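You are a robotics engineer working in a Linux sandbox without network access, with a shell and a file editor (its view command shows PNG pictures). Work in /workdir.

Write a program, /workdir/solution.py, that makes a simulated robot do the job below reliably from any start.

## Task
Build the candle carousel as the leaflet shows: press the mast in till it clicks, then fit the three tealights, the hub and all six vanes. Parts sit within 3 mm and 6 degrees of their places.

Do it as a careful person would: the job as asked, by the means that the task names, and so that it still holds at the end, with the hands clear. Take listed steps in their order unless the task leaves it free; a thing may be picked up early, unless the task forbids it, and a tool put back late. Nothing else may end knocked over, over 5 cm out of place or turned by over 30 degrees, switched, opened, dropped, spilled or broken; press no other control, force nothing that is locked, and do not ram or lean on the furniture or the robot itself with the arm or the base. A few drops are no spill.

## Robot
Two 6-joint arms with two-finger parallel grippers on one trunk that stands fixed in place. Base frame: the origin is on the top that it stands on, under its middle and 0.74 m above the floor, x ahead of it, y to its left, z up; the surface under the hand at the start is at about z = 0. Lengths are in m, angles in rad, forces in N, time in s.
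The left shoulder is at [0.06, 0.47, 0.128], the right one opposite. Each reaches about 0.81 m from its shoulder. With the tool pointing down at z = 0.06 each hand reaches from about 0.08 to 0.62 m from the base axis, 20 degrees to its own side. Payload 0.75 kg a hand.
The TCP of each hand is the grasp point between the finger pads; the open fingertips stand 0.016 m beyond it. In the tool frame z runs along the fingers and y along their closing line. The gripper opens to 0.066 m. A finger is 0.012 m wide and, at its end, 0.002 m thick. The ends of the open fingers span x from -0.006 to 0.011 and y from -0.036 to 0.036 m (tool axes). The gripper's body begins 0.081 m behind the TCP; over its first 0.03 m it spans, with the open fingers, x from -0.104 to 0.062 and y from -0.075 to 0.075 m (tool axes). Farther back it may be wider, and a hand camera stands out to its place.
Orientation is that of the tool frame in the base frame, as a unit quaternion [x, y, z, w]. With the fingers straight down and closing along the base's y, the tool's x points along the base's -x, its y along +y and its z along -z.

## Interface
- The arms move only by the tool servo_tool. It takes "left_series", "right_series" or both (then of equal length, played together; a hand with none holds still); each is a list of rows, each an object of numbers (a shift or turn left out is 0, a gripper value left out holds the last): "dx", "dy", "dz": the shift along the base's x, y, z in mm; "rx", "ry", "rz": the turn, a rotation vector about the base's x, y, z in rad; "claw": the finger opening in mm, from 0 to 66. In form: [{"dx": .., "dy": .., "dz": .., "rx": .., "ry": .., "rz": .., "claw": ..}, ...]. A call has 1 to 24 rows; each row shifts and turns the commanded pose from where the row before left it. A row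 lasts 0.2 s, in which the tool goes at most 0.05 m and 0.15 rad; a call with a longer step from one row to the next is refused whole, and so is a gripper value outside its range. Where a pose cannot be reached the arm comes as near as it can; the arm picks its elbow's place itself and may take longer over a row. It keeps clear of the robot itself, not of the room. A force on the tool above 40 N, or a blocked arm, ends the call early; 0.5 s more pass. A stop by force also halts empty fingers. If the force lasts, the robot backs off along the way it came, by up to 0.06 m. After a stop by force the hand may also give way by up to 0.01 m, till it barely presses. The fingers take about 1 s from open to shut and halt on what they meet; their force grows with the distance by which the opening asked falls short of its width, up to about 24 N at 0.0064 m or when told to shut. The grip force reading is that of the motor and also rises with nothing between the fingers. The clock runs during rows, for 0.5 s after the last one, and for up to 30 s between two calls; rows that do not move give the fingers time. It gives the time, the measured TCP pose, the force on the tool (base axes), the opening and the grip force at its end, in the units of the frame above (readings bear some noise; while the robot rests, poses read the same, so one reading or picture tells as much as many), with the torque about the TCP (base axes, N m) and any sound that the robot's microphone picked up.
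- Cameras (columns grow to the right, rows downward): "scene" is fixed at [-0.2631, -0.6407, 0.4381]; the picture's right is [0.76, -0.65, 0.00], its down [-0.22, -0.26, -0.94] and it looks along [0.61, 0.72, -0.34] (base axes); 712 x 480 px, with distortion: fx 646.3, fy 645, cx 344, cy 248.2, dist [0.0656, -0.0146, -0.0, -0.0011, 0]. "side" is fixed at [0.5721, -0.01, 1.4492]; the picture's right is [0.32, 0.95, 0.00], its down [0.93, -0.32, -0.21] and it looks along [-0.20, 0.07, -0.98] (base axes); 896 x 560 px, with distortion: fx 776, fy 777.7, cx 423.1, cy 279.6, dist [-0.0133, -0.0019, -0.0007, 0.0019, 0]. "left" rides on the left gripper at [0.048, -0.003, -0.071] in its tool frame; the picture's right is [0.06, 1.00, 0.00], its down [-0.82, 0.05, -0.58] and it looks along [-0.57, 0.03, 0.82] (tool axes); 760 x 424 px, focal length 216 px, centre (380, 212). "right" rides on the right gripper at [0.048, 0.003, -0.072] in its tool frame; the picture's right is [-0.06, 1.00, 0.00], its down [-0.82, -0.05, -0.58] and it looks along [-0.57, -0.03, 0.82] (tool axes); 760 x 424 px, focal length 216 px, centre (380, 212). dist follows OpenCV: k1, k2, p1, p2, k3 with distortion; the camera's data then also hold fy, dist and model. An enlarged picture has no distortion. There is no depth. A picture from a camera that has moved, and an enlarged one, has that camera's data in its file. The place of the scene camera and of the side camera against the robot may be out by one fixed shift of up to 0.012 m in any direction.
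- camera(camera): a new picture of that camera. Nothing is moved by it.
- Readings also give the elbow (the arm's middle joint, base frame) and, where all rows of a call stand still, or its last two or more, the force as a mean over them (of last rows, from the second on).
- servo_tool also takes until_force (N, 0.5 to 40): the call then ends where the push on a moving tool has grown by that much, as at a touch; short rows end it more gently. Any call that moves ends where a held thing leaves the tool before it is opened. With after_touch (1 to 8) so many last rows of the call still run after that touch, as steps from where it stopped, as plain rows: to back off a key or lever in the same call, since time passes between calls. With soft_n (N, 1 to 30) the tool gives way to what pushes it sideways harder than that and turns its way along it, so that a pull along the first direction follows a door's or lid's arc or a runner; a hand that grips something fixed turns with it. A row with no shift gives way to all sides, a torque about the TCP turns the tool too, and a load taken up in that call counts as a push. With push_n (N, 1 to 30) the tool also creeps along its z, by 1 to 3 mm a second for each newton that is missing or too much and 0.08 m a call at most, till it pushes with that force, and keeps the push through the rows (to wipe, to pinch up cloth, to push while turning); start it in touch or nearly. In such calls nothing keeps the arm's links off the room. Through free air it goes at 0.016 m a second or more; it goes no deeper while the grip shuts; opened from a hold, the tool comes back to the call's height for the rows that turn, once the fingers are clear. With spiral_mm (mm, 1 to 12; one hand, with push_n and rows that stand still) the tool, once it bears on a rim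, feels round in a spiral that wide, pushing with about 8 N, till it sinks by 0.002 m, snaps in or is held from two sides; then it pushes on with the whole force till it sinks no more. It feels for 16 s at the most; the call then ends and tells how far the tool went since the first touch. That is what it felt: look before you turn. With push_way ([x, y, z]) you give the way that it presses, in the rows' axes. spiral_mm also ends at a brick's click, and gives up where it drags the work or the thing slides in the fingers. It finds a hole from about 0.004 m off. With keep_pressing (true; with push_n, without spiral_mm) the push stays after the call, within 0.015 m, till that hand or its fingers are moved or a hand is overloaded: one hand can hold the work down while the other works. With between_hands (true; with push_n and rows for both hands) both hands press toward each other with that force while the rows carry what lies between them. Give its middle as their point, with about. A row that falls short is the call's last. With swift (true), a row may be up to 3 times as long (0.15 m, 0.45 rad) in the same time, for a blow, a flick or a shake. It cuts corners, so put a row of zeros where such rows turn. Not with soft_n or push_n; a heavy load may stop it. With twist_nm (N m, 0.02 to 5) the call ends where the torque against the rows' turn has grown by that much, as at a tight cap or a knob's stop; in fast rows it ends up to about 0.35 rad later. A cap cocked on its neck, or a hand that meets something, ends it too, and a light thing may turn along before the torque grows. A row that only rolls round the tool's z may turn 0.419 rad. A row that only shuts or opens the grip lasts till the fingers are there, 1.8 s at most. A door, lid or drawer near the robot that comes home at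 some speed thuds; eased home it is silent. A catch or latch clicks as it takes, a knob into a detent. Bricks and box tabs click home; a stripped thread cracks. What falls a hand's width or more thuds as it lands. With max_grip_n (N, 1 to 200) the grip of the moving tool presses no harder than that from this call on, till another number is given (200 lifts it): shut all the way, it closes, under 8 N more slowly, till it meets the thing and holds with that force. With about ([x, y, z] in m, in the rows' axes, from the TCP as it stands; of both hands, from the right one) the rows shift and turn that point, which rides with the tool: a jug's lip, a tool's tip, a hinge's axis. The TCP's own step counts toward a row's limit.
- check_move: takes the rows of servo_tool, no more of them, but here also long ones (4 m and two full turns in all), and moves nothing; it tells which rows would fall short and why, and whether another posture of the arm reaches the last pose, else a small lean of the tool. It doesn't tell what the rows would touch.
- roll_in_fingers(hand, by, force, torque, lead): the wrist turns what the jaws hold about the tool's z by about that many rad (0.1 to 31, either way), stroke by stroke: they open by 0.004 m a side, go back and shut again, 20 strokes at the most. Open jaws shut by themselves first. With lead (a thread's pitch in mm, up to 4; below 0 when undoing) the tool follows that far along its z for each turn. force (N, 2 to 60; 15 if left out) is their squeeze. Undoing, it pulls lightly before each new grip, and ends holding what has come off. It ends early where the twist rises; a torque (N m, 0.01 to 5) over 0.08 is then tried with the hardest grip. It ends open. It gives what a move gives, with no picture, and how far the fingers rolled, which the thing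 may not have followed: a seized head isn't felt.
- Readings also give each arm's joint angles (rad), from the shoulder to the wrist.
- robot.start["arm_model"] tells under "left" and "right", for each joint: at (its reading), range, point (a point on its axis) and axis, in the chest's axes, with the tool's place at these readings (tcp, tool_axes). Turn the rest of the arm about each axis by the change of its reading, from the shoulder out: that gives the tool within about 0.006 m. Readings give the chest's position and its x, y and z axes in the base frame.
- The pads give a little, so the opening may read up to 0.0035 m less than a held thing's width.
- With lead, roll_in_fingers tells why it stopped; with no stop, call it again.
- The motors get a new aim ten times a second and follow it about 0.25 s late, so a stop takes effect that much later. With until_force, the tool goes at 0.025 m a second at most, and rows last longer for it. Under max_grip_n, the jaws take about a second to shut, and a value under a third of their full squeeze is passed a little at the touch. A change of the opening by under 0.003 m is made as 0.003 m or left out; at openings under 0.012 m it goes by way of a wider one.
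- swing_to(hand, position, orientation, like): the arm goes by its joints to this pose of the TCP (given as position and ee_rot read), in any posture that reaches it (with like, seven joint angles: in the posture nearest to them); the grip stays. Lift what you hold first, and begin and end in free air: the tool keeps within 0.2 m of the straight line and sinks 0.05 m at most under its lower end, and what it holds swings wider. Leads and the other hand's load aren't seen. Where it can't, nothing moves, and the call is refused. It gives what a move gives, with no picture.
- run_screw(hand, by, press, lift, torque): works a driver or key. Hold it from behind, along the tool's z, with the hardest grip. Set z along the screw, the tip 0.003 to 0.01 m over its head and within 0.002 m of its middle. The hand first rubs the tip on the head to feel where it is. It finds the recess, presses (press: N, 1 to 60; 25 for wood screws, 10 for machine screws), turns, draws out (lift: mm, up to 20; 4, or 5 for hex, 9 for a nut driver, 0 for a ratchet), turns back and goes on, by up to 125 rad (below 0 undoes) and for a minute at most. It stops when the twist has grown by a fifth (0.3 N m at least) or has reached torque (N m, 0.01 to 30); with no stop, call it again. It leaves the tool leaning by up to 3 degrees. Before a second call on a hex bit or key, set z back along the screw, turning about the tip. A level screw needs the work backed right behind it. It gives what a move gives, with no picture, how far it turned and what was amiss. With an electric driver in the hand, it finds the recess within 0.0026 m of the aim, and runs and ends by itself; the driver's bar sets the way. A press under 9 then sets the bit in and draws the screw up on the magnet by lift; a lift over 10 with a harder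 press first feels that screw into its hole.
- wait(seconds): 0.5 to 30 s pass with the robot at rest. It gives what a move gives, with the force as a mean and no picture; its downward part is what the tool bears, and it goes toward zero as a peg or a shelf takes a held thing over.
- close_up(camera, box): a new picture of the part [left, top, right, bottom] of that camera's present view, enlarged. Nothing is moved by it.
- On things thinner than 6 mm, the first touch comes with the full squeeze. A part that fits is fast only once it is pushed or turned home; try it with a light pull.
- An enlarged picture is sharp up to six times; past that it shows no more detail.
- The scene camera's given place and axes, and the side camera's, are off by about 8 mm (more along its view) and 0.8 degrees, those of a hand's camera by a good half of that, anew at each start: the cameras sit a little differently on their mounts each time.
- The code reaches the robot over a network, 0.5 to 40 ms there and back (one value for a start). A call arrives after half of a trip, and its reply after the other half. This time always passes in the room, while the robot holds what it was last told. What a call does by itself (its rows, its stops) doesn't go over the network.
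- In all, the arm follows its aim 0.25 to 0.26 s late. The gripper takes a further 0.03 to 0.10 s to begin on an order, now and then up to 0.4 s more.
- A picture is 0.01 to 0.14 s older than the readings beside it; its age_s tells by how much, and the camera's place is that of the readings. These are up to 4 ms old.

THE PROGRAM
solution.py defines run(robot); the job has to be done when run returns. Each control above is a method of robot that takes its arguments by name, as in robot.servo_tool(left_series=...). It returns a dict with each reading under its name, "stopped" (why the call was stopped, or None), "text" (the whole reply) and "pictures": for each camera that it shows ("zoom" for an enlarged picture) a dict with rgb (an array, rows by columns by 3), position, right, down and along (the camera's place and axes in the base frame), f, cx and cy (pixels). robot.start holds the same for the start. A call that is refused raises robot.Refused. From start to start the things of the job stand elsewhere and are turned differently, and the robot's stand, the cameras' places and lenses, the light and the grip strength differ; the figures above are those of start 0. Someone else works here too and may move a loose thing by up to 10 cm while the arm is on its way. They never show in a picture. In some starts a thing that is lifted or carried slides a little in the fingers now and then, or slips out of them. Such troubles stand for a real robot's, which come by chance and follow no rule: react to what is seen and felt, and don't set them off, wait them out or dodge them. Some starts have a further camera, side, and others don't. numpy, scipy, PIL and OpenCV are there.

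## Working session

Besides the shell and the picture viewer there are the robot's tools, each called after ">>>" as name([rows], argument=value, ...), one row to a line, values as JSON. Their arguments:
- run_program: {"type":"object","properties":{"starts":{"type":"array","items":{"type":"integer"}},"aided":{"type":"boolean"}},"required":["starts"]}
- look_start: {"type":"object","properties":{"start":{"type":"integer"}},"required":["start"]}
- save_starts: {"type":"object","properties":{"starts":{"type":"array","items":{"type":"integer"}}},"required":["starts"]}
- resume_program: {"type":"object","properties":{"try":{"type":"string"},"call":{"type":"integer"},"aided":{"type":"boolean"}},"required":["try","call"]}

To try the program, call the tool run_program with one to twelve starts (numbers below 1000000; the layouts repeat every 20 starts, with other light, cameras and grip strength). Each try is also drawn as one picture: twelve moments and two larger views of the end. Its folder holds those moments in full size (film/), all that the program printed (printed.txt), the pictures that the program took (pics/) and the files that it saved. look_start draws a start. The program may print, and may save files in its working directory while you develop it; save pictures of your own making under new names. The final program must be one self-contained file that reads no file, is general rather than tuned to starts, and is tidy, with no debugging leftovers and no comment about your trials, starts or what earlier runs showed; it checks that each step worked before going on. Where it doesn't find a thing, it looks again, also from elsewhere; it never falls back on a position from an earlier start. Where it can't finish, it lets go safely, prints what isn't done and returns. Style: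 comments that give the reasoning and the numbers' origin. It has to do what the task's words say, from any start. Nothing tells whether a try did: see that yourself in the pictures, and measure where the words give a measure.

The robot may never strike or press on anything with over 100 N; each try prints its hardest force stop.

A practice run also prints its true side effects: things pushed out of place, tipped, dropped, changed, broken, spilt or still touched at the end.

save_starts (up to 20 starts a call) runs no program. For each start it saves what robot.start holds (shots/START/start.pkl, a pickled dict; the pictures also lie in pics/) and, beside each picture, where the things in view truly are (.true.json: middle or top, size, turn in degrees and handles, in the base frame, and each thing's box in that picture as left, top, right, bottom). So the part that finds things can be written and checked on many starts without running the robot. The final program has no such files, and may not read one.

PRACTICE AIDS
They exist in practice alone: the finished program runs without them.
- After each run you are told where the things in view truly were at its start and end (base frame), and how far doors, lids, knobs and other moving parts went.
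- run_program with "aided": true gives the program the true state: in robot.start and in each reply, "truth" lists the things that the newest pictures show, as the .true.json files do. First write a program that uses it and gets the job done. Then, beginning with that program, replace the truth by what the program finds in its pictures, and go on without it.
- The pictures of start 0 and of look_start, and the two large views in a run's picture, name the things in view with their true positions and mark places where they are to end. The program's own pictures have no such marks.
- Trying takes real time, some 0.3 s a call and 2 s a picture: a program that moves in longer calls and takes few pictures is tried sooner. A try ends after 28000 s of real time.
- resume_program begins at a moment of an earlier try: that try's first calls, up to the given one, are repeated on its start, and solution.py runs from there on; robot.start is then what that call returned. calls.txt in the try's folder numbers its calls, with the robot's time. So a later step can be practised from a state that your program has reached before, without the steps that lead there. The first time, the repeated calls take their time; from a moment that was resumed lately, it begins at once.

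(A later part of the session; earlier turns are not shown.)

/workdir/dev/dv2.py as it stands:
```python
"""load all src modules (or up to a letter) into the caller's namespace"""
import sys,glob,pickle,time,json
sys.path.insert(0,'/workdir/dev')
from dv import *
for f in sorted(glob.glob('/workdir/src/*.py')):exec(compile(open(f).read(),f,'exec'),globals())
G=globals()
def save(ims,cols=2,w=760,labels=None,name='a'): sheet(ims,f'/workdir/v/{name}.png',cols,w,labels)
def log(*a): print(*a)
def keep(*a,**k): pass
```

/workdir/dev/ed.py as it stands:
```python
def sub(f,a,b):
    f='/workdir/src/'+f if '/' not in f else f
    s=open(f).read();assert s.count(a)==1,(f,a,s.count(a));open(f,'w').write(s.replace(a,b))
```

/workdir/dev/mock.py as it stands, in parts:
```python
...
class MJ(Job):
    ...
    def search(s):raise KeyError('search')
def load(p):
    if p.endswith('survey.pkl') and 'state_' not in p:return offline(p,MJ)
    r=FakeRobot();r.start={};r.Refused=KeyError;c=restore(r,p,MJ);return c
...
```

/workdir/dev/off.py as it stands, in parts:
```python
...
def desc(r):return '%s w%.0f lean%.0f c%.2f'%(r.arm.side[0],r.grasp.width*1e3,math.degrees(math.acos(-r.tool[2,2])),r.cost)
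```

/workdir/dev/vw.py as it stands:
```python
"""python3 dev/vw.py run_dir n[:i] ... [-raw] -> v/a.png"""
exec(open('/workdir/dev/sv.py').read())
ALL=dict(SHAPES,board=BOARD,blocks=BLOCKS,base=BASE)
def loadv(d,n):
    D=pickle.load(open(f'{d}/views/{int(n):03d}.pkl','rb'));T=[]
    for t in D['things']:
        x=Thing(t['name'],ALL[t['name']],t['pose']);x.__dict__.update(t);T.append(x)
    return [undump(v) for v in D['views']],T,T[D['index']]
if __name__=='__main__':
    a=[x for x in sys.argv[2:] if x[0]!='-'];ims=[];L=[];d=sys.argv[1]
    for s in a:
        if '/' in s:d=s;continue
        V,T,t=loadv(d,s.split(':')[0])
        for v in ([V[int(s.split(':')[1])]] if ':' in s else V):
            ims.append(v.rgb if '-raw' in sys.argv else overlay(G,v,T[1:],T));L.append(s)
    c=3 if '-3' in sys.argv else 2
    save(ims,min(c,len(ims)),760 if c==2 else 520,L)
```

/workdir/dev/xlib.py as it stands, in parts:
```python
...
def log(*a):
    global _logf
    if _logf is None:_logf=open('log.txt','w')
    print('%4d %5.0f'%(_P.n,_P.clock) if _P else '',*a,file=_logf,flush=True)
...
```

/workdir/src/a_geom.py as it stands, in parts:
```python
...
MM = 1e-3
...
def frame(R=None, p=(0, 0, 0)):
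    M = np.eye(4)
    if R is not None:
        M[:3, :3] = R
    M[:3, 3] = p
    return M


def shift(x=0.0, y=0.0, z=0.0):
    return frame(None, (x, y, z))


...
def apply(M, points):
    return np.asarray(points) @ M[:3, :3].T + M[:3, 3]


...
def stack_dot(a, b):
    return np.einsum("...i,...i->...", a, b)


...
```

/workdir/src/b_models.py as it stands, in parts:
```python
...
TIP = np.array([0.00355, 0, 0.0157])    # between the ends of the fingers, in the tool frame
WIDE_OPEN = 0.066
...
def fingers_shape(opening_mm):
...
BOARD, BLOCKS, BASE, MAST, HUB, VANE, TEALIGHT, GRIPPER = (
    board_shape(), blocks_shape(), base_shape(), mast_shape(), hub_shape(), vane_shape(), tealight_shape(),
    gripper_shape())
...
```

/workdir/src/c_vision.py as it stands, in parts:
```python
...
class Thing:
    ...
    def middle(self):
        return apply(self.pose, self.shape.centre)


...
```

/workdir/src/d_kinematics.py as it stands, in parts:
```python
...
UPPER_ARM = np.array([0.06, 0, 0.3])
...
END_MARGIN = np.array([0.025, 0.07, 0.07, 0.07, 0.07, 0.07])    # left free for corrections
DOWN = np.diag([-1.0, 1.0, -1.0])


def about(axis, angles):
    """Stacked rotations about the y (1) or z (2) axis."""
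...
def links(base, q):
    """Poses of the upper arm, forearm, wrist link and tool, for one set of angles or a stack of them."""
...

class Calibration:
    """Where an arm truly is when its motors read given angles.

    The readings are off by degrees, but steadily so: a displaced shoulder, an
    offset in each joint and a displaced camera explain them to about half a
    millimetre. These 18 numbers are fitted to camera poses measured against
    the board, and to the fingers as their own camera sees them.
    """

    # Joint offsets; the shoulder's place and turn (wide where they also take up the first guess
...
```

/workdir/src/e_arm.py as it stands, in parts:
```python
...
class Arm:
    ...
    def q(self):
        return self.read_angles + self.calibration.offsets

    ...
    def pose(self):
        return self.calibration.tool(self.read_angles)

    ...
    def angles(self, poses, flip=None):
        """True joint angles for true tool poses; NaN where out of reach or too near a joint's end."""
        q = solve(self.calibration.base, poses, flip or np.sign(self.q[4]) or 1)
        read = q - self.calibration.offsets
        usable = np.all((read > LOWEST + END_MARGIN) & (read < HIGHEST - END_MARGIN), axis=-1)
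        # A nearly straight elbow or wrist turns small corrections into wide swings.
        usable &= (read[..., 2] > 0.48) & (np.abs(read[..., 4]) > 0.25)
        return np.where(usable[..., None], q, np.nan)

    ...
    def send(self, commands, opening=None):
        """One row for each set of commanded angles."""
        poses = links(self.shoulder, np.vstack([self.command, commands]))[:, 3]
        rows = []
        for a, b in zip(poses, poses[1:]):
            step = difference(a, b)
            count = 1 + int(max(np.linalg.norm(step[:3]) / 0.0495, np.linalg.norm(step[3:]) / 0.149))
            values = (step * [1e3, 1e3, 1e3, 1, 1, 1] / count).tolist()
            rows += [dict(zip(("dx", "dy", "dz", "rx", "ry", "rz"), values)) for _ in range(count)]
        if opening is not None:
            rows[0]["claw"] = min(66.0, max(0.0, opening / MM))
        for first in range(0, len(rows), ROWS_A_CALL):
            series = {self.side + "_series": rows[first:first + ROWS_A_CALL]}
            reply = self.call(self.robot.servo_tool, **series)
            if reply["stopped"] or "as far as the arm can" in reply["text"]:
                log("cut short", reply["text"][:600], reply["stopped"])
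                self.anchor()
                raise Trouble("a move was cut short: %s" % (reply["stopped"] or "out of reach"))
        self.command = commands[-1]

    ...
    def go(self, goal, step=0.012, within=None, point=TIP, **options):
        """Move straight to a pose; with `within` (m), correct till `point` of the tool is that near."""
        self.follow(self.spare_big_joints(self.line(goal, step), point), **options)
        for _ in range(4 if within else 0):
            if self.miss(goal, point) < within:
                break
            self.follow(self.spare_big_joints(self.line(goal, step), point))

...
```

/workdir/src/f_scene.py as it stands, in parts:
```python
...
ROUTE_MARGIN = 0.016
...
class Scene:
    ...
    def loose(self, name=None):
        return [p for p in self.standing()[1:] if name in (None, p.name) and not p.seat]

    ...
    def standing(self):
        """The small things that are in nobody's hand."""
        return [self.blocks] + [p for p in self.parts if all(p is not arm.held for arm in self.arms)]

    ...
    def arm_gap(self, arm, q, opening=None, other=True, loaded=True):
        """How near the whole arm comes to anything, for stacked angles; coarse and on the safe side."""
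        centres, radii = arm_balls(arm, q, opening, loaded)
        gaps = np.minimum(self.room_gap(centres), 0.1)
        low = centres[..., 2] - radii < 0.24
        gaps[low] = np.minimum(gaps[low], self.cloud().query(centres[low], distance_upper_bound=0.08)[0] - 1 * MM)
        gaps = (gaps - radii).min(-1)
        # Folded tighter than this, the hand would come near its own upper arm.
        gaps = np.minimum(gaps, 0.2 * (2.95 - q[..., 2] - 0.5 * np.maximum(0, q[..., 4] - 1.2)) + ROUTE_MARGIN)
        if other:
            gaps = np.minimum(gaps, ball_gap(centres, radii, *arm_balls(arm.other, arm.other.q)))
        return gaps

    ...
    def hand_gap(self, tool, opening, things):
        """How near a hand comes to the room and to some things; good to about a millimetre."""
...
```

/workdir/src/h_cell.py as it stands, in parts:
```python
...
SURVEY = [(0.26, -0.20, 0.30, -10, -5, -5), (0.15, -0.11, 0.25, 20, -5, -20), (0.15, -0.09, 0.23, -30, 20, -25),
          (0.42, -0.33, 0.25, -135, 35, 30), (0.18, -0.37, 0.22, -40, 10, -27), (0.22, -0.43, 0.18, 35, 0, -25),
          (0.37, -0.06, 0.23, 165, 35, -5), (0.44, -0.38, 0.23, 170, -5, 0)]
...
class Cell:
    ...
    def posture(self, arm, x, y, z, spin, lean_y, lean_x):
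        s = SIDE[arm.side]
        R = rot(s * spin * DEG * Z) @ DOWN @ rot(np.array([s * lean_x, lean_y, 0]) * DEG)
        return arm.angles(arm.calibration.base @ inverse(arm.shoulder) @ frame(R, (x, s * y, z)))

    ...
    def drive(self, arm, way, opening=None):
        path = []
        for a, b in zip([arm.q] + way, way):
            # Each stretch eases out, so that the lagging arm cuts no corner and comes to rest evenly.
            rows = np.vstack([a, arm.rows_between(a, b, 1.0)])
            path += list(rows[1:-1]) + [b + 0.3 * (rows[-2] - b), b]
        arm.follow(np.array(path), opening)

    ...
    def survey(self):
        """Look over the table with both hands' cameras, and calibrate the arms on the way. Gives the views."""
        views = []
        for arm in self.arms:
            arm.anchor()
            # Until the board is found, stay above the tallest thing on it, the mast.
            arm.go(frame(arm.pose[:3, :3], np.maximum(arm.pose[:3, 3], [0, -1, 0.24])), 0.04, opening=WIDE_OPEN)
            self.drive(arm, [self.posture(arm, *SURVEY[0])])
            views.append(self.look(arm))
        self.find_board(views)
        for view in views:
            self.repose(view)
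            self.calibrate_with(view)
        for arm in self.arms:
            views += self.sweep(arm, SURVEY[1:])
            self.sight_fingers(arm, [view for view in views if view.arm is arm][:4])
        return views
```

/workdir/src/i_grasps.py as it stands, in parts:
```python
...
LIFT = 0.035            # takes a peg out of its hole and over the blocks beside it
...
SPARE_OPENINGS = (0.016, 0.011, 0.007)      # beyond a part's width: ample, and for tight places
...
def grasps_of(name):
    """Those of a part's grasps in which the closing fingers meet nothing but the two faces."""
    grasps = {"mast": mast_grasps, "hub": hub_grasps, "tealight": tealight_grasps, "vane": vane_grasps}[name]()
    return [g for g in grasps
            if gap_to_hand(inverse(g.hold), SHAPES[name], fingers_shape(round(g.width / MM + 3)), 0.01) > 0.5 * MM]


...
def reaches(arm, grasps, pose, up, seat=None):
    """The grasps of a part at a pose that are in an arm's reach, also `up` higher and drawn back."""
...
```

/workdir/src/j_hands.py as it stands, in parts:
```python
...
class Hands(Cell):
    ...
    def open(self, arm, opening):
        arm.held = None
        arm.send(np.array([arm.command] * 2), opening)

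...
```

```bash
cd /workdir; cat > dev/t67.py <<'E'
import re,glob,sys,numpy as np,collections
R=collections.defaultdict(list)
for d in sys.argv[1:]:
    L=open(d+'/log.txt',errors='replace').read().split('\n')
    for i,l in enumerate(L):
        m=re.search(r'refit (\w+) share ([\d.]+) (\d+) \[(.*)\]',l)
        if not m:continue
        e=re.search(r'view (\d+) ERR \[(.*?)\] yaw (\S+) tilt (\S+)/(\d+)',L[i+1])
        if not e:continue
        kind='pick' if 'PLAN' in L[i-1] else 'aim' if 'DELIVER' in L[i-1] and 'MEET' not in L[i-1] else 'meet' if 'DELIVER' in L[i-1] else 'held' if 'shut on' in L[i-1] else 'other'
        R[m.group(1),kind].append((float(m.group(2)),int(m.group(3)),np.linalg.norm(np.array(e.group(2).split(),float)),abs(float(e.group(4))-float(e.group(5))),np.linalg.norm(np.array(m.group(4).split(),float)[:3]),d[-2:],e.group(1)))
for k,v in sorted(R.items()):
    s=np.array([x[0] for x in v]);er=np.array([x[2] for x in v])
    print(k,len(v),'share pct',np.percentile(s,[1,5,25,50]).round(2),'err',np.percentile(er,[50,90,99]).round(1))
    if k[1]!='other':
        print('   low:',' '.join('%.2f/%d:e%.1f,t%.0f(%s:%s)'%(x[0],x[1],x[2],x[3],x[5],x[6]) for x in sorted(v)[:7]))
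        print('   moved:',' '.join('m%.1f s%.2f:e%.1f(%s:%s)'%(x[4],x[0],x[2],x[5],x[6]) for x in sorted(v,key=lambda x:-x[4])[:6]))
E
python3 dev/t67.py runs/024_* runs/025_*; python3 dev/vw.py runs/025_start54 86 87
```

```text
('base', 'other') 73 share pct [0.79 0.82 0.86 0.91] err [0.6 0.9 1.4]
('hub', 'aim') 18 share pct [0.94 0.95 0.97 0.98] err [0.6 1.  1.4]
   low: 0.94/210:e0.7,t0(56:29) 0.95/195:e0.7,t0(42:32) 0.96/222:e0.5,t0(40:30) 0.97/157:e0.5,t0(55:30) 0.97/168:e0.4,t1(52:32) 0.97/207:e0.7,t0(46:26) 0.98/159:e0.5,t1(51:26)
   moved: m3.7 s0.96:e0.5(40:30) m1.1 s0.95:e0.7(42:32) m0.4 s0.98:e0.6(43:27) m0.3 s0.97:e0.7(46:26) m0.3 s0.98:e0.5(51:26) m0.3 s0.99:e0.6(48:30)
('hub', 'held') 18 share pct [0.95 0.97 0.99 0.99] err [0.8 1.2 1.5]
   low: 0.95/160:e0.6,t0(51:25) 0.97/210:e0.9,t0(56:28) 0.98/193:e1.0,t0(42:31) 0.99/151:e1.2,t0(41:27) 0.99/157:e0.6,t0(45:37) 0.99/157:e0.8,t0(55:29) 0.99/160:e0.6,t1(44:28)
   moved: m0.5 s0.99:e0.6(44:28) m0.4 s0.95:e0.6(51:25) m0.4 s0.99:e0.8(55:29) m0.4 s0.99:e0.8(46:25) m0.3 s0.99:e1.2(52:31) m0.3 s0.99:e0.6(45:37)
('hub', 'other') 516 share pct [0.8  0.87 0.95 0.98] err [0.7 1.2 2.2]
('hub', 'pick') 19 share pct [0.32 0.9  1.   1.  ] err [ 0.7  1.4 40.9]
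   low: 0.17/240:e49.5,t0(47:28) 0.98/270:e0.6,t0(42:30) 0.99/246:e0.7,t0(48:28) 0.99/249:e0.7,t0(53:27) 0.99/264:e0.8,t0(52:30) 1.00/242:e0.8,t0(55:28) 1.00/245:e1.4,t0(54:28)
   moved: m5.7 s0.17:e49.5(47:28) m1.2 s1.00:e0.7(51:24) m1.1 s0.99:e0.8(52:30) m1.0 s1.00:e0.9(57:27) m1.0 s1.00:e0.9(56:27) m0.9 s1.00:e0.8(46:24)
('mast', 'aim') 18 share pct [0.77 0.78 0.82 0.84] err [2.3 2.8 3.3]
   low: 0.77/188:e1.9,t0(42:3) 0.78/187:e2.4,t1(56:3) 0.79/158:e1.7,t0(48:3) 0.82/157:e2.4,t0(54:3) 0.82/184:e1.9,t0(46:3) 0.83/158:e2.5,t0(53:3) 0.83/179:e2.8,t1(40:3)
   moved: m0.9 s0.83:e2.8(40:3) m0.8 s0.87:e2.2(43:3) m0.6 s0.93:e2.8(58:3) m0.6 s0.79:e1.7(48:3) m0.5 s0.78:e2.4(56:3) m0.4 s0.84:e2.0(51:3)
('mast', 'held') 18 share pct [0.89 0.9  0.92 0.94] err [2.2 2.6 2.8]
   low: 0.89/218:e1.3,t0(46:2) 0.90/215:e1.7,t0(43:2) 0.91/217:e1.2,t0(48:2) 0.91/217:e2.3,t1(44:2) 0.92/223:e2.6,t0(41:2) 0.93/214:e2.2,t1(56:2) 0.93/218:e2.0,t0(53:2)
   moved: m1.5 s0.95:e2.5(45:2) m1.3 s0.94:e2.3(58:2) m1.3 s0.93:e2.0(53:2) m1.2 s0.98:e2.9(47:2) m1.2 s0.96:e2.2(51:2) m1.2 s0.91:e1.2(48:2)
('mast', 'other') 37 share pct [0.67 0.68 0.82 0.88] err [0.7 1.6 1.9]
('mast', 'pick') 18 share pct [0.9  0.9  0.92 0.92] err [2.1 2.5 2.5]
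   low: 0.90/228:e1.8,t0(53:1) 0.90/228:e2.1,t1(52:1) 0.91/227:e2.2,t0(54:1) 0.91/228:e2.1,t1(57:1) 0.92/222:e1.8,t0(56:1) 0.92/223:e1.3,t0(43:1) 0.92/223:e1.6,t0(46:1)
   moved: m2.2 s0.95:e2.5(58:1) m2.2 s0.94:e2.5(47:1) m2.0 s0.93:e2.3(55:1) m1.9 s0.95:e2.1(40:1) m1.9 s0.95:e2.5(41:1) m1.8 s0.96:e2.2(59:1)
('tealight', 'aim') 72 share pct [0.62 0.63 0.72 0.78] err [0.7 1.4 2.7]
   low: 0.61/287:e0.5,t1(44:8) 0.62/281:e0.9,t0(47:13) 0.62/283:e1.8,t2(43:13) 0.63/274:e0.8,t1(40:21) 0.63/289:e0.4,t0(57:8) 0.65/266:e3.4,t1(42:16) 0.65/277:e0.4,t0(46:8)
   moved: m2.3 s0.63:e0.8(40:21) m1.7 s0.71:e2.4(56:13) m1.2 s0.80:e0.9(48:18) m1.1 s0.84:e0.5(59:18) m1.0 s0.72:e0.7(57:13) m0.9 s0.62:e1.8(43:13)
('tealight', 'held') 72 share pct [0.61 0.65 0.74 0.8 ] err [0.9 1.7 3.8]
   low: 0.59/276:e1.1,t1(47:12) 0.62/284:e0.3,t0(54:7) 0.65/278:e0.6,t0(45:8) 0.65/279:e2.5,t0(53:12) 0.65/280:e4.4,t0(56:12) 0.65/282:e3.3,t2(43:12) 0.66/292:e0.9,t0(51:12)
   moved: m4.8 s0.77:e1.0(51:7) m4.3 s0.81:e3.6(42:15) m1.9 s0.81:e0.5(52:23) m1.4 s0.66:e0.9(51:12) m1.2 s0.68:e1.3(55:12) m1.2 s0.80:e0.6(45:16)
('tealight', 'other') 119 share pct [0.62 0.66 0.72 0.8 ] err [0.7 1.2 3.5]
('tealight', 'pick') 73 share pct [0.41 0.63 0.7  0.83] err [ 0.9  1.8 30.1]
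   low: 0.15/311:e94.6,t14(45:6) 0.51/294:e0.8,t2(51:11) 0.53/296:e1.1,t1(47:11) 0.61/283:e0.6,t1(55:6) 0.64/294:e0.8,t3(48:6) 0.64/295:e1.1,t6(47:6) 0.65/294:e3.8,t2(43:11)
   moved: m4.5 s0.75:e5.0(51:6) m4.1 s0.67:e4.5(56:11) m3.7 s0.92:e0.6(42:17) m3.3 s0.15:e94.6(45:6) m2.6 s0.65:e3.8(43:11) m2.5 s0.70:e2.5(48:19)
('vane', 'aim') 111 share pct [0.78 0.81 0.87 0.91] err [1.1 1.7 2.7]
   low: 0.72/117:e1.3,t1(57:52) 0.78/45:e2.7,t1(54:56) 0.78/94:e1.3,t0(45:66) 0.78/123:e0.9,t0(53:65) 0.79/52:e1.2,t0(41:36) 0.81/52:e1.6,t2(54:40) 0.81/70:e2.5,t1(59:40)
   moved: m4.3 s0.94:e2.8(54:87) m2.1 s0.89:e1.6(58:86) m1.5 s0.90:e1.7(56:48) m1.2 s0.92:e1.9(52:56) m1.1 s0.93:e1.2(43:54) m1.1 s0.95:e0.6(54:99)
('vane', 'held') 200 share pct [0.63 0.73 0.81 0.88] err [1.2 1.9 3. ]
   low: 0.59/103:e0.5,t3(46:70) 0.63/124:e1.3,t2(44:77) 0.63/260:e1.7,t1(45:83) 0.67/194:e0.3,t0(57:78) 0.68/136:e0.6,t0(41:35) 0.71/179:e2.5,t1(52:55) 0.71/202:e3.0,t1(52:64)
   moved: m4.5 s0.91:e0.5(58:34) m4.2 s0.94:e0.9(48:82) m3.2 s0.96:e1.8(53:73) m2.9 s0.93:e1.9(56:45) m2.4 s0.89:e1.6(48:84) m2.4 s0.77:e1.3(40:75)
('vane', 'meet') 91 share pct [0.68 0.78 0.88 0.91] err [1.2 2.2 3.2]
   low: 0.66/241:e0.6,t1(40:43) 0.68/257:e3.8,t1(44:49) 0.74/286:e1.2,t1(47:58) 0.75/208:e0.9,t0(55:63) 0.77/212:e1.0,t1(57:77) 0.78/199:e0.3,t1(58:46) 0.79/200:e1.5,t2(43:61)
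   moved: m5.4 s0.81:e1.8(52:54) m5.0 s0.87:e2.8(52:63) m4.1 s0.91:e1.7(47:80) m3.6 s0.92:e0.9(48:61) m3.4 s0.89:e1.5(42:70) m3.3 s0.92:e1.6(52:45)
('vane', 'other') 224 share pct [0.63 0.85 0.92 0.95] err [1.3 2.1 3.6]
('vane', 'pick') 126 share pct [0.58 0.77 0.9  0.93] err [1.  1.7 8.4]
   low: 0.07/198:e53.2,t159(59:35) 0.55/277:e10.2,t141(57:49) 0.66/261:e1.1,t1(44:76) 0.71/247:e0.6,t1(43:50) 0.72/226:e1.0,t2(43:68) 0.75/272:e1.9,t2(45:71) 0.76/227:e0.7,t2(41:68)
   moved: m2.9 s0.86:e3.2(52:61) m2.9 s0.07:e53.2(59:35) m2.2 s0.84:e1.8(53:63) m2.1 s0.84:e1.2(57:57) m1.9 s0.90:e2.0(40:72) m1.8 s0.92:e2.2(48:50)
```

View /workdir/v/a.png

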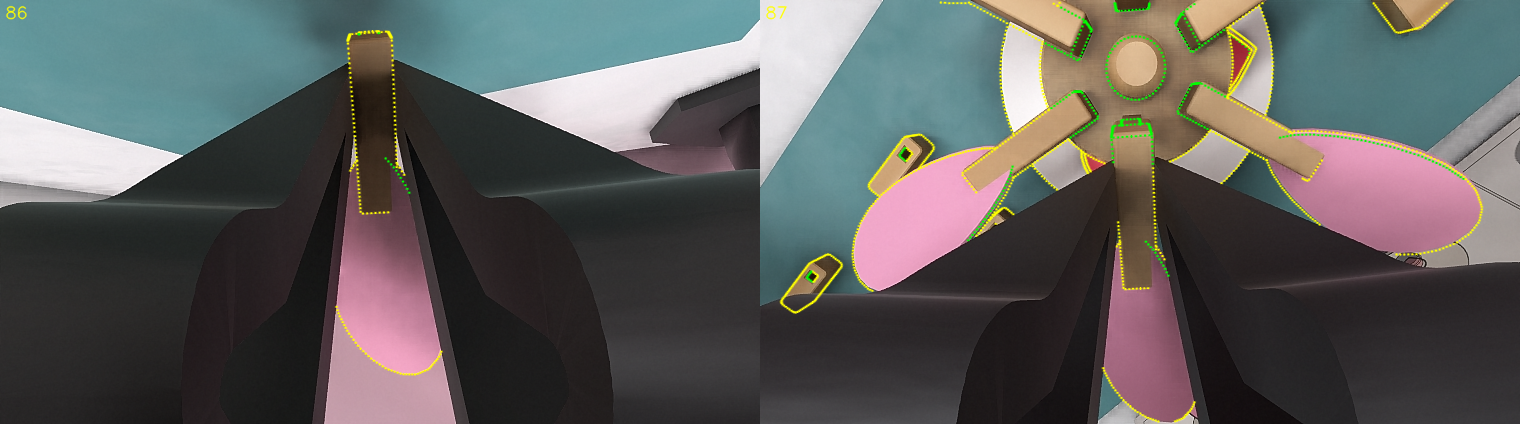

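```bash
cd /workdir
cat > dev/t68.py <<'E'
import re,glob,sys,numpy as np,collections
np.set_printoptions(precision=1,suppress=True,linewidth=170)
R=collections.defaultdict(list)
for d in sys.argv[1:]:
    name=None
    for l in open(d+'/log.txt',errors='replace'):
        m=re.search(r'DELIVER (\w+)',l)
        if m:name=m.group(1)+('B' if 'on board' in l else '')
        m=re.search(r'(\d+) +\d+ lowered to (\S+) \[(.*?)\]',l)
        if m:
            v=np.array(m.group(3).split(),float);R[name,int(m.group(2))].append((v[2],np.hypot(*v[:2]),d[-2:]+':'+m.group(1)))
for k,v in sorted(R.items()):
    a=np.array([x[:2] for x in v]);print(k,len(v),'dz',np.percentile(a[:,0],[0,10,50,90,100]),'lat',np.percentile(a[:,1],[50,90,100]),' '.join('%.1f/%.1f(%s)'%x for x in sorted(v)[::-1][:5]))
E
python3 dev/t68.py runs/024_* runs/025_*
```

```text
('hub', -5) 1 dz [5.1 5.1 5.1 5.1 5.1] lat [0.7 0.7 0.7] 5.1/0.7(47:186)
('hub', -1) 18 dz [0.5 0.6 0.9 1.7 4.4] lat [0.4 0.8 0.9] 4.4/0.1(47:185) 1.9/0.1(42:183) 1.6/0.2(44:165) 1.6/0.4(46:137) 1.6/0.5(55:166)
('hub', 14) 19 dz [-2.5 -1.4  1.1  2.4  6.6] lat [0.5 0.7 2.1] 6.6/2.1(54:164) 3.3/0.7(52:186) 2.2/0.2(47:184) 2.1/0.5(40:151) 1.5/0.3(41:153)
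('hub', 24) 19 dz [-3.6 -1.5 -0.5  1.8  2.5] lat [0.6 1.  1.7] 2.5/0.3(58:169) 2.3/1.1(52:185) 1.6/0.0(44:163) 1.6/0.8(51:141) 1.5/1.0(47:183)
('hub', 31) 1 dz [0.9 0.9 0.9 0.9 0.9] lat [1.1 1.1 1.1] 0.9/1.1(54:165)
('hub', 37) 19 dz [-0.2  0.3  1.7  2.9  3.7] lat [1.  1.8 2. ] 3.7/1.2(45:206) 3.4/1.7(42:177) 2.8/0.9(43:155) 2.7/0.5(54:168) 2.1/1.8(44:161)
('mast', -1) 18 dz [3.3 3.5 4.1 4.7 4.8] lat [1.7 2.9 3.3] 4.8/1.9(47:58) 4.7/2.1(58:54) 4.7/1.5(56:58) 4.5/0.8(55:54) 4.4/1.8(40:51)
('mast', 7) 18 dz [-3.7 -3.  -0.8  2.   2.3] lat [0.7 1.3 1.8] 2.3/0.4(46:50) 2.1/0.7(40:50) 2.0/0.8(57:49) 1.7/0.8(42:55) 1.6/1.2(58:53)
('mast', 17) 18 dz [-2.  -1.2 -0.4  1.3  1.6] lat [0.7 1.3 1.6] 1.6/0.7(52:52) 1.5/0.4(57:48) 1.2/1.2(43:56) 0.9/0.5(44:53) 0.6/1.6(41:57)
('tealight', -1) 55 dz [0.  1.1 1.4 2.2 6. ] lat [0.8 1.3 2.5] 6.0/2.5(45:113) 3.2/1.2(47:81) 2.5/0.8(42:98) 2.5/0.3(48:77) 2.3/0.6(52:158)
('tealight', 9) 55 dz [-2.7 -1.6 -0.   0.8  1.5] lat [0.5 1.  1.6] 1.5/0.5(51:96) 1.4/0.5(53:134) 1.4/0.1(41:102) 1.3/0.3(46:90) 0.9/0.4(42:153)
('tealight', 16) 1 dz [-4.3 -4.3 -4.3 -4.3 -4.3] lat [1. 1. 1.] -4.3/1.0(45:114)
('tealightB', -1) 18 dz [-0.3  0.8  1.2  1.9  2.1] lat [0.5 1.  1.4] 2.1/0.6(52:135) 2.0/0.4(53:116) 1.9/0.3(54:116) 1.7/0.5(45:156) 1.6/0.3(58:114)
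('tealightB', 3) 18 dz [-2.2 -1.2 -0.2  0.6  0.8] lat [0.6 0.8 1.1] 0.8/0.1(42:76) 0.7/0.4(54:115) 0.6/0.4(58:113) 0.5/0.1(52:134) 0.5/0.7(44:120)
('vane', -7) 6 dz [ 4.7  4.9  7.4 12.3 12.7] lat [1.8 5.4 8.6] 12.7/2.1(58:210) 11.9/1.9(43:193) 9.4/1.2(42:227) 5.4/8.6(54:394) 5.1/1.7(46:251)
('vane', -3) 109 dz [0.3 1.4 2.1 3.  9.3] lat [0.6 1.3 3.2] 9.3/3.2(54:393) 9.0/1.2(43:347) 8.8/1.7(58:209) 8.1/2.3(46:250) 7.8/1.7(43:192)
('vane', 7) 113 dz [-3.6 -2.9  0.   2.9  6. ] lat [0.6 1.  2. ] 6.0/2.0(51:258) 5.2/1.5(59:340) 4.4/1.6(44:270) 4.2/1.6(48:187) 3.9/0.8(53:209)
('vane', 17) 113 dz [-4.8 -1.6 -0.3  1.3  5.2] lat [0.5 0.8 2.5] 5.2/1.4(56:263) 3.3/0.6(48:186) 3.0/0.6(53:258) 2.1/2.5(43:232) 1.8/0.3(44:299)
('vane', 24) 4 dz [-1.7 -1.   0.9  1.7  1.9] lat [0.6 1.5 1.8] 1.9/1.8(48:188) 1.3/0.6(59:341) 0.5/0.6(44:271) -1.7/0.3(51:259)
```

```bash
cd /workdir; for x in 024_start43:347 025_start58:209 024_start46:250 024_start43:192 024_start42:226 025_start51:258; do d=${x%:*}; n=${x#*:}; echo "== $x"; awk -v n=$n '$1>=n-6 && $1<=n+22' runs/$d/log.txt | grep -aE "lowered|off seat|ERR|TEXT" | cut -c1-130 | head -14; done
```

```text
== 024_start43:347
 341   556    view 72 ERR [-0.4 -0.1 -0.2] yaw -0.1 tilt 0.5/0 true [ -6. -62. 200.] -85
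 341   556    view 73 ERR [-0.6  0.  -0.1] yaw -0.1 tilt 2.5/2 true [-10.   0. 161.] -26
 345   560 lowered to 17 [ 0.19  0.43 -1.18] [ 0.52 -0.08 -0.2 ] [2.6, -4.4, 0.0]
 346   562 lowered to 7 [ 1.13 -1.1   3.55] [-0.28 -0.59  0.04] [7.5, -10.3, 4.0]
 347   563 lowered to -3 [ 1.08 -0.49  9.03] [-0.83 -0.82  0.48] [4.7, -5.2, 4.2]
 348   565 lowered to -7 [ 1.37 -0.5   4.7 ] [-0.53 -0.52  0.04] [-6.1, 9.8, 5.4]
 352   568    view 74 ERR [-0.8 -0.1 -0.2] yaw -0.4 tilt 1.8/2 true [-10.   0. 161.] -25
 353   568    view 75 ERR [-0.7 -0.1 -0.3] yaw -0.5 tilt 1.6/2 true [-10.   0. 161.] -25
 353   568    view 76 ERR [-1.1 -0.8 -0.8] yaw 0.1 tilt 3.9/4 true [ -4. -61. 160.] -85
 353   568 off seat vane [0.93 2.25] [ 0.44 -0.22 -0.79  2.17 -0.13  0.61]
== 025_start58:209
 206   362    view 37 ERR [ 0.6 -0.1 -1.1] yaw 0.3 tilt 1.4/1 true [ 44. -29. 193.] -28
 206   362    view 38 ERR [-0.6 -0.2 -3.4] yaw 0.6 tilt 5.2/0 true [-10.   0. 161.] 92
 207   363 lowered to 17 [-0.43 -0.56 -0.02] [-0.51  0.42 -0.12] [0.3, -1.0, 3.5]
 208   365 lowered to 7 [-0.22 -0.99  0.48] [-0.51  0.42 -0.11] [0.4, -1.4, 3.1]
 209   366 lowered to -3 [ 1.16 -1.31  8.79] [-0.5  -0.53 -0.4 ] [-0.6, 1.7, 10.2]
 210   368 lowered to -7 [ 1.56 -1.42 12.68] [-0.71 -1.11 -0.55] [-2.5, 0.0, 14.4]
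 214   372    view 39 ERR [ 0.5 -0.4  0.2] yaw 0.2 tilt 1.5/2 true [-10.   0. 161.] 91
 215   372    view 40 ERR [ 0.5 -0.4  0.1] yaw 0.1 tilt 1.3/2 true [-10.   0. 161.] 91
 215   372    view 41 ERR [ 1.  -0.5  0. ] yaw 0.4 tilt 4.6/5 true [ 44. -30. 160.] -29
 215   372 off seat vane [1.22 1.94] [ 0.32 -0.4   1.11  1.38  1.35  0.18]
 218   383    view 42 ERR [ 0.2 -0.1 -0.4] yaw -0.1 tilt 1.7/2 true [-10.   0. 161.] 91
 228   394    view 43 ERR [ 0.1 -0.4 -0.1] yaw -0.5 tilt 1.9/2 true [-10.   0. 161.] 115
== 024_start46:250
 248   367 lowered to 17 [-0.39 -1.15  0.34] [-0.76 -0.58 -0.06] [-1.4, -5.3, -1.2]
 249   368 lowered to 7 [-0.26  1.77  3.22] [ 0.11 -0.67 -0.21] [-0.8, 1.3, 7.4]
 250   370 lowered to -3 [-0.96  2.11  8.05] [ 0.86 -0.53  0.11] [-0.6, -1.0, 4.3]
 251   372 lowered to -7 [0.15 1.7  5.11] [ 0.26 -0.48  0.3 ] [-2.8, -1.0, 7.3]
 255   376    view 57 ERR [ 0.1 -1.1 -0.5] yaw -0.5 tilt 1.8/3 true [-10.   0. 161.] -25
 256   376    view 58 ERR [0.6 0.4 0.1] yaw -0.4 tilt 2.4/3 true [-10.   0. 161.] -25
 256   376    view 59 ERR [ 0.6  0.5 -1.1] yaw 0.5 tilt 3.6/5 true [-60. -36. 159.] -144
 256   376 off seat vane [1.4  1.97] [ 0.06  0.23 -1.38 -0.25  0.24  1.94]
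 258   383    view 60 ERR [-1.2 -1.1  0.1] yaw -0.8 tilt 78.5/80 true [ 171. -277.   10.] -105
 264   390    view 61 ERR [-0.1 -1.1 -0.6] yaw 0.3 tilt 77.2/79 true [ 171. -279.   43.] -105
 269   409    view 62 ERR [ 0.1  0.5 -0.7] yaw -0.8 tilt 40.2/40 true [-112. -190.  128.] 24
== 024_start43:192
 186   286    view 34 ERR [-0.2 -0.8 -1.4] yaw 0.1 tilt 41.9/42 true [-109. -135.   80.] -20
 188   289    view 35 ERR [-0.1 -0.4 -1.9] yaw 0.3 tilt 2.8/3 true [ 45. -26. 188.] -26
 188   289    view 36 ERR [0. 0. 0.] yaw 0.3 tilt 0.0/0 true [-10.   0. 161.] -26
 190   291 lowered to 17 [-0.06  0.03 -1.47] [0.   0.13 0.08] [-0.3, 1.0, 2.0]
 191   292 lowered to 7 [-0.12 -0.69  0.1 ] [-0.05 -0.03 -0.17] [0.0, -0.9, 3.8]
 192   294 lowered to -3 [ 0.2  -1.71  7.78] [-0.47 -0.9  -0.51] [-2.5, 1.7, 12.5]
 193   296 lowered to -7 [ 0.49 -1.85 11.89] [-0.69 -1.34 -0.17] [-4.1, 2.9, 15.2]
 197   299    view 37 ERR [-0.2 -0.3 -0.5] yaw 0.2 tilt 2.0/2 true [-10.   0. 161.] -30
 199   300    view 38 ERR [-0.  -0.5 -0.2] yaw 0.2 tilt 1.9/2 true [-10.   0. 161.] -30
 200   300    view 39 ERR [-0.1 -0.4 -0.3] yaw 0.0 tilt 1.4/2 true [-10.   0. 161.] -30
 200   300    view 40 ERR [-0.7  0.  -0.6] yaw 0.3 tilt 4.9/5 true [ 44. -31. 159.] -30
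 200   300 off seat vane [0.22 2.05] [-0.15  0.1   0.12  1.23  1.63  0.22]
 203   314    view 41 ERR [-0.2  0.5 -0.9] yaw 0.5 tilt 77.2/80 true [-188.  123.   10.] 77
 212   322    view 42 ERR [-0.6  0.  -1.5] yaw 0.6 tilt 74.5/77 true [-189.  124.   46.] 78
== 024_start42:226
 224   347 lowered to 17 [-0.27 -0.79 -1.56] [-0.16  0.25 -0.38] [0.8, 4.1, -1.2]
 225   348 lowered to 7 [-0.31  0.19  0.9 ] [ 0.39 -0.08  0.11] [2.7, 8.3, -0.8]
 226   350 lowered to -3 [0.19 0.35 5.62] [ 0.49 -0.21  0.3 ] [-0.8, -0.5, 6.4]
 227   351 lowered to -7 [0.73 0.93 9.41] [ 0.5  -0.74  0.62] [-3.4, -2.6, 13.7]
 231   354    view 42 ERR [ 0.2  0.2 -0.3] yaw -0.3 tilt 2.3/2 true [-10.   0. 161.] 153
 232   354    view 43 ERR [ 0.2  0.6 -0.2] yaw -0.4 tilt 1.8/2 true [-10.   0. 161.] 153
 232   354    view 44 ERR [-0.1  0.1 -0.9] yaw -0.3 tilt 5.1/5 true [ 42.  34. 159.] 33
 232   354 off seat vane [0.31 2.07] [-0.22  0.21  0.02 -0.2   2.06  0.07]
 234   363    view 45 ERR [-0.5  0.1 -0. ] yaw -0.8 tilt 78.7/80 true [ 113. -168.   19.] -117
 241   370    view 46 ERR [ 0.6 -0.6 -0.7] yaw -0.2 tilt 77.7/79 true [ 114. -167.   55.] -116
 246   392    view 47 ERR [ 0.1 -0.6 -1.6] yaw 0.9 tilt 40.3/40 true [ -29. -139.  128.] 6
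== 025_start51:258
 252   437    view 52 ERR [-0.6 -0.2 -0.2] yaw 0.3 tilt 1.5/2 true [ -5. -59. 194.] -88
 252   437    view 53 ERR [0. 0. 0.] yaw 0.3 tilt 0.0/2 true [-10.   0. 161.] 92
 257   443 lowered to 17 [ 0.82 -1.25 -0.45] [ 0.13 -0.2  -0.07] [3.3, -6.4, 1.2]
 258   444 lowered to 7 [ 1.2  -1.54  5.97] [-0.42 -0.78  0.03] [3.9, -6.8, 3.2]
 259   445 lowered to 24 [ 0.14  0.32 -1.68] [ 0.15 -0.24  0.42] [-5.2, 7.6, -3.2]
 260   445    view 54 ERR [-1.2 -0.3 -0.3] yaw -0.4 tilt 1.9/2 true [ -6. -61. 184.] -87
 260   445    view 55 ERR [0. 0. 0.] yaw 0.5 tilt 0.0/2 true [-10.   0. 161.] 91
 265   451 lowered to 17 [ 0.14  0.13 -3.67] [ 0.65 -0.35  0.23] [0.7, -1.5, 1.6]
 266   452 lowered to 7 [ 0.2   0.58 -3.28] [ 0.65 -0.46  0.48] [7.4, -10.9, 1.6]
 267   454 lowered to -3 [0.28 0.27 2.29] [ 0.24 -0.8   0.18] [2.0, -4.9, 1.0]
 271   457    view 56 ERR [-1.  -0.  -0.3] yaw 2.2 tilt 1.6/2 true [-10.   0. 161.] 93
 272   457    view 57 ERR [-0.8 -0.2 -0.7] yaw 0.3 tilt 1.2/2 true [-10.   0. 161.] 93
 272   457    view 58 ERR [-0.5 -0.5 -1. ] yaw 0.3 tilt 2.7/3 true [ -7. -61. 162.] -87
 272   457 off seat vane [1.06 0.54] [-0.22  0.31  0.99  0.03 -0.53 -0.01]
```

```bash
cd /workdir
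cat > /tmp/e1.py <<'E'
exec(open('/workdir/dev/ed.py').read())
sub('d_kinematics.py','''class Calibration:
''','''def self_gap(q):
    """How far the hand is from where check_move says that it would meet its own arm's foot or upper arm.

    The two sizes were fitted to check_move's answers; they cover 99 % of its refusals.
    """
    upper, _, _, tool = np.moveaxis(links(np.eye(4), q), -3, 0)
    points = HAND_CORNERS @ np.swapaxes(tool[..., :3, :3], -1, -2) + tool[..., None, :3, 3]
    foot = np.maximum(np.hypot(points[..., 0], points[..., 1]) - 0.124, points[..., 2] + 0.03)
    along = upper[..., None, :3, 2]
    beside = points - np.clip(stack_dot(points, along), 0, UPPER_ARM[2])[..., None] * along
    return np.minimum(foot, np.linalg.norm(beside, axis=-1) - 0.06).min(-1)


class Calibration:
''')
sub('d_kinematics.py','''DOWN = np.diag([-1.0, 1.0, -1.0])
''','''DOWN = np.diag([-1.0, 1.0, -1.0])
HAND_CORNERS = np.vstack([GRIPPER.corners, fingers_shape(66).corners])
HAND_CORNERS = HAND_CORNERS[ConvexHull(HAND_CORNERS).vertices]
''')
sub('e_arm.py','''        usable &= (read[..., 2] > 0.48) & (np.abs(read[..., 4]) > 0.25)
''','''        usable = np.array(usable & (read[..., 2] > 0.48) & (np.abs(read[..., 4]) > 0.25))
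        folded = usable & (read[..., 2] > 1.7)
        usable[folded] = self_gap(read[folded]) > 0.003
''')
sub('f_scene.py','''        gaps = (gaps - radii).min(-1)
        # Folded tighter than this, the hand would come near its own upper arm.
        gaps = np.minimum(gaps, 0.2 * (2.95 - q[..., 2] - 0.5 * np.maximum(0, q[..., 4] - 1.2)) + ROUTE_MARGIN)
''','''        gaps = np.minimum((gaps - radii).min(-1), self_gap(q - arm.calibration.offsets) + ROUTE_MARGIN)
''')
sub('h_cell.py','''            # Until the board is found, stay above the tallest thing on it, the mast.
            arm.go(frame(arm.pose[:3, :3], np.maximum(arm.pose[:3, 3], [0, -1, 0.24])), 0.04, opening=WIDE_OPEN)
            self.drive(arm, [self.posture(arm, *SURVEY[0])])
''','''            # The board isn't found yet, but this way only rises, and the hands start above the mast.
            self.drive(arm, [self.posture(arm, *SURVEY[0])], WIDE_OPEN)
''')
sub('e_arm.py','''log("cut short", reply["text"][:600], reply["stopped"])''','''log("cut short", [t for t in reply["text"].split("\\n") if "as far as" in t], reply["stopped"], self.side, self.read_angles)''')
E
python3 /tmp/e1.py; cat > dev/t69.py <<'E'
exec(open('/workdir/dev/dv2.py').read())
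Q,L,sg=pickle.load(open('dev/cm_lab.pkl','rb'))
g=self_gap(Q);print(len(HAND_CORNERS),((g>0)&(L==1)).sum(),((g>0.003)&(L==1)).sum(),L.sum(),((g<0)&(L==0)).sum(),Q[g<0.003][:,2].min(),self_gap(np.array([0.293,-0.335,2.695,0.616,0.89,0.394])))
E
python3 dev/t69.py; grep -an "no way\|TROUBLE" -A9 runs/024_start43/log.txt | grep -av '^[0-9]*-    ' | cut -c1-170 | head -60; ls runs/024_start43
```

```text
30 3 2 274 331 2.2206490893843247 -0.010641477264677693
312: 353   568 TROUBLE Traceback (most recent call last):
313-  File "solution.py", line 2711, in advance
316-  File "solution.py", line 2566, in fetch
319-  File "solution.py", line 2562, in choose
321-<run_path>.Lost: the vane is not where it was
--
327: 357   577 TROUBLE Traceback (most recent call last):
328-  File "solution.py", line 2711, in advance
331-  File "solution.py", line 2566, in fetch
334-  File "solution.py", line 2562, in choose
336-<run_path>.Lost: the vane is not where it was
--
342: 361   584 TROUBLE Traceback (most recent call last):
343-  File "solution.py", line 2711, in advance
346-  File "solution.py", line 2566, in fetch
349-  File "solution.py", line 2562, in choose
351-<run_path>.Lost: the vane is not where it was
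--
357: 365   591 TROUBLE Traceback (most recent call last):
358-  File "solution.py", line 2711, in advance
361-  File "solution.py", line 2566, in fetch
364-  File "solution.py", line 2562, in choose
366-<run_path>.Lost: the vane is not where it was
calls.txt
film
film.png
log.txt
pics
printed.txt
solution.py
state_hub1.pkl
state_mast1.pkl
state_survey.pkl
state_tealight1.pkl
state_tealight2.pkl
state_tealight3.pkl
state_vane1.pkl
state_vane2.pkl
state_vane3.pkl
state_vane4.pkl
state_vane5.pkl
state_vane6.pkl
views
```

```bash
cd /workdir; sed -i 's/(read\[..., 2\] > 1.7)/(read[..., 2] > 2)/' src/e_arm.py; sed -n 305,385p runs/024_start43/log.txt | grep -av '^  File\|^    ' | cut -c1-200; cat dev/off.py | head -40; python3 dev/vw.py runs/024_start43 77 
```

```text
 353   568 rotor 0.67 0
 353   568 refit hub share 0.88 97 [-0.26 -0.13 -0.28 -0.15 -1.62 -0.47]
 353   568    view 75 ERR [-0.7 -0.1 -0.3] yaw -0.5 tilt 1.6/2 true [-10.   0. 161.] -25
 353   568 refit vane share 0.85 159 [ 0.44 -0.22 -0.79  2.17 -0.13  0.61]
 353   568    view 76 ERR [-1.1 -0.8 -0.8] yaw 0.1 tilt 3.9/4 true [ -4. -61. 160.] -85
 353   568 off seat vane [0.93 2.25] [ 0.44 -0.22 -0.79  2.17 -0.13  0.61]
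 353   568 STATE vane5 call 353
 353   568 TROUBLE Traceback (most recent call last):
<run_path>.Lost: the vane is not where it was

 353   568 STATE vane5 call 353
 357   577 vane [1.1  0.74 1.1  0.59] share 0.83 [ -41.25 -185.59   14.36]
 357   577 found [('vane', array([ -26.07, -145.62,   18.75]))] hints []
 357   577 STATE vane5 call 357
 357   577 TROUBLE Traceback (most recent call last):
<run_path>.Lost: the vane is not where it was

 357   577 STATE vane5 call 357
 361   584 vane [1.22] share 0.81 [ -28.94 -186.99   13.42]
 361   584 found [('vane', array([ -26.01, -146.21,   19.02]))] hints []
 361   584 STATE vane5 call 361
 361   584 TROUBLE Traceback (most recent call last):
<run_path>.Lost: the vane is not where it was

 361   584 STATE vane5 call 361
 365   591 vane [1.28] share 0.92 [ -28.94 -186.4    13.61]
 365   591 found [('vane', array([ -25.96, -145.55,   18.64]))] hints []
 365   591 STATE vane5 call 365
 365   591 TROUBLE Traceback (most recent call last):
<run_path>.Lost: the vane is not where it was

 365   591 STATE vane5 call 365
 369   597 vane [1.25] share 0.81 [ -28.98 -186.67   14.47]
 369   597 found [('vane', array([ -26.08, -145.77,   19.03]))] hints []
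 369   597 STATE vane5 call 369
 369   597 PLAN vane [ -26.08 -145.77   19.03] r w7 lean7 c1.58 -> MEET(r w7 lean45 c0.84) l w9 lean17 c1.49 on hub yaw 99 spin 65
 372   606 rotor 0.90 1
 372   606 refit hub share 0.99 116 [-0.03 -0.18 -0.2   1.44 -1.22 -0.08]
 372   606    view 77 ERR [-0.4 -0.6 -0.2] yaw 0.2 tilt 1.9/2 true [-10.   0. 161.] -25
 375   610 at grasp [ 0.14 -0.17 -2.52]
 375   610 drag 64.67129504584436 64.67129504584436
 380   618 rotor 0.84 -2
 380   618 refit hub share 0.98 120 [-0.53  0.08  0.1   1.5   1.33 -0.2 ]
 380   618    view 78 ERR [-0.1 -0.4  0.1] yaw 0.6 tilt 2.0/2 true [-10.   0. 161.] 37
 380   618 PLAN vane [ -26.08 -145.77   19.03] r w7 lean7 c1.58 -> MEET(r w7 lean45 c0.84) l w9 lean16 c0.55 on hub yaw 98 spin 0
 382   622 refit vane share 0.93 269 [-0.21 -0.23 -1.07  1.54  5.3   0.43]
 382   622    view 79 ERR [ 0.2 -0.2 -0.3] yaw 0.1 tilt 80.9/80 true [ -26. -146.   19.] 81
 391   631 at grasp [ 1.03 -0.51  0.48]
 392   632 shut on 5.7 of 7.0 33.0
"""offline cell from a survey"""
exec(open('/workdir/dev/sv.py').read())
class FakeRobot: pass
def offline(path,cls=None):
    k=int(path.split('start')[1].split('/')[0]);r=FakeRobot();r.start=pickle.load(open(f'/workdir/shots/{k%20}/start.pkl','rb'))
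    c=(cls or Hands)(r);D=pickle.load(open(path,'rb'))
    for a in c.arms:
        a.calibration.nominal_base,a.calibration.nominal_mount,e=D['cal'][a.side];a.calibration.adopt(e)
        a.read_angles=c.posture(a,*PARKED)-a.calibration.offsets
    c.scene.parts+=[Thing(n,SHAPES[n],p) for n,p in pickle.load(open(path+'.found','rb'))]
    return c
def desc(r):return '%s w%.0f lean%.0f c%.2f'%(r.arm.side[0],r.grasp.width*1e3,math.degrees(math.acos(-r.tool[2,2])),r.cost)
```

View /workdir/v/a.png

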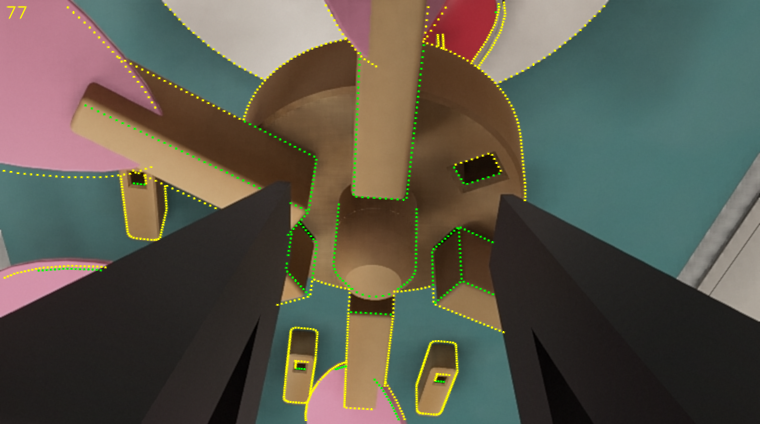

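```bash
cd /workdir; python3 dev/vw.py runs/024_start43 79; cat > dev/t70.py <<'E'
exec(open('/workdir/dev/mock.py').read().split("if __name__")[0])
c=load('runs/024_start43/state_survey.pkl')
v=min(c.scene.loose('vane'),key=lambda t:np.linalg.norm(t.middle[:2]-[-.026,-.146]))
c.scene.parts=[c.scene.parts[0],v]
G=grasps_of('vane');print(len(G))
others=[t for t in c.scene.standing() if t is not v]
for a in c.arms:
    R=reaches(a,G,v.pose,LIFT);print(a.side,len(R))
    out=[]
    for r in R:
        g=max(min(c.scene.hand_gap(r.tool@shift(z=-b),min(max(r.grasp.width+sp,0.014),WIDE_OPEN),others+[v]) for b in(0,.012,.028)) for sp in SPARE_OPENINGS)
        out.append((g,r))
    for g,r in sorted(out,key=lambda x:-x[0])[:12]:print('%.1f'%(g/MM),desc(r),apply(r.grasp.hold,TIP)/MM,r.grasp.hold[:3,2])
E
timeout 200 python3 dev/t70.py
```

```text
255
left 29
-1.0 l w16 lean28 c1.00 [13.14  1.92  5.35] [-0.34  0.77 -0.54]
-1.0 l w16 lean28 c1.08 [13.14  1.92  5.35] [-0.34  0.77 -0.54]
-2.2 l w16 lean41 c1.14 [12.39  1.57  5.6 ] [-0.64  0.63 -0.44]
-2.2 l w15 lean34 c1.08 [12.39  1.83  6.14] [-0.64  0.73 -0.22]
-2.4 l w15 lean34 c1.07 [12.39  1.83  6.14] [-0.64  0.73 -0.22]
-3.6 l w13 lean39 c0.87 [12.59  0.41  6.7 ] [-0.71  0.71  0.  ]
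-4.8 l w2 lean59 c0.40 [73.88 -3.77  8.69] [-0.82  0.49  0.3 ]
-6.4 l w13 lean39 c0.83 [12.59  0.41  6.7 ] [-0.71  0.71  0.  ]
-12.6 l w2 lean62 c0.46 [76.83  0.43 11.26] [-0.87  0.43  0.26]
-19.1 l w2 lean69 c0.48 [73.76 -3.97  8.57] [-0.94  0.29  0.18]
-24.8 l w2 lean59 c0.38 [73.88 -3.77  8.69] [-0.82  0.49  0.3 ]
-28.6 l w2 lean72 c0.40 [76.73  0.22 11.14] [-0.97  0.22  0.14]
right 62
0.9 r w7 lean12 c0.65 [ 0.  1. -8.] [0. 1. 0.]
0.9 r w7 lean12 c0.65 [ 0.  1. -8.] [0. 1. 0.]
-0.6 r w16 lean26 c0.81 [14.    2.05  5.27] [ 0.    0.82 -0.57]
-0.9 r w13 lean38 c0.59 [15.    0.73  6.7 ] [0.5  0.87 0.  ]
-0.9 r w7 lean40 c0.76 [ 0.    0.73 -7.  ] [0.   0.87 0.5 ]
-0.9 r w7 lean40 c0.76 [ 0.    0.73 -7.  ] [0.   0.87 0.5 ]
-1.0 r w16 lean28 c0.80 [13.14  1.92  5.35] [-0.34  0.77 -0.54]
-1.2 r w13 lean38 c0.59 [15.    0.73  6.7 ] [0.5  0.87 0.  ]
-1.3 r w13 lean24 c0.46 [14.52  0.93  6.7 ] [0.26 0.97 0.  ]
-1.4 r w15 lean47 c1.21 [15.61  1.83  6.14] [ 0.64  0.73 -0.22]
-1.4 r w15 lean15 c0.79 [13.14  2.25  6.01] [-0.34  0.9  -0.27]
-1.5 r w13 lean12 c0.40 [14.   1.   6.7] [0. 1. 0.]
```

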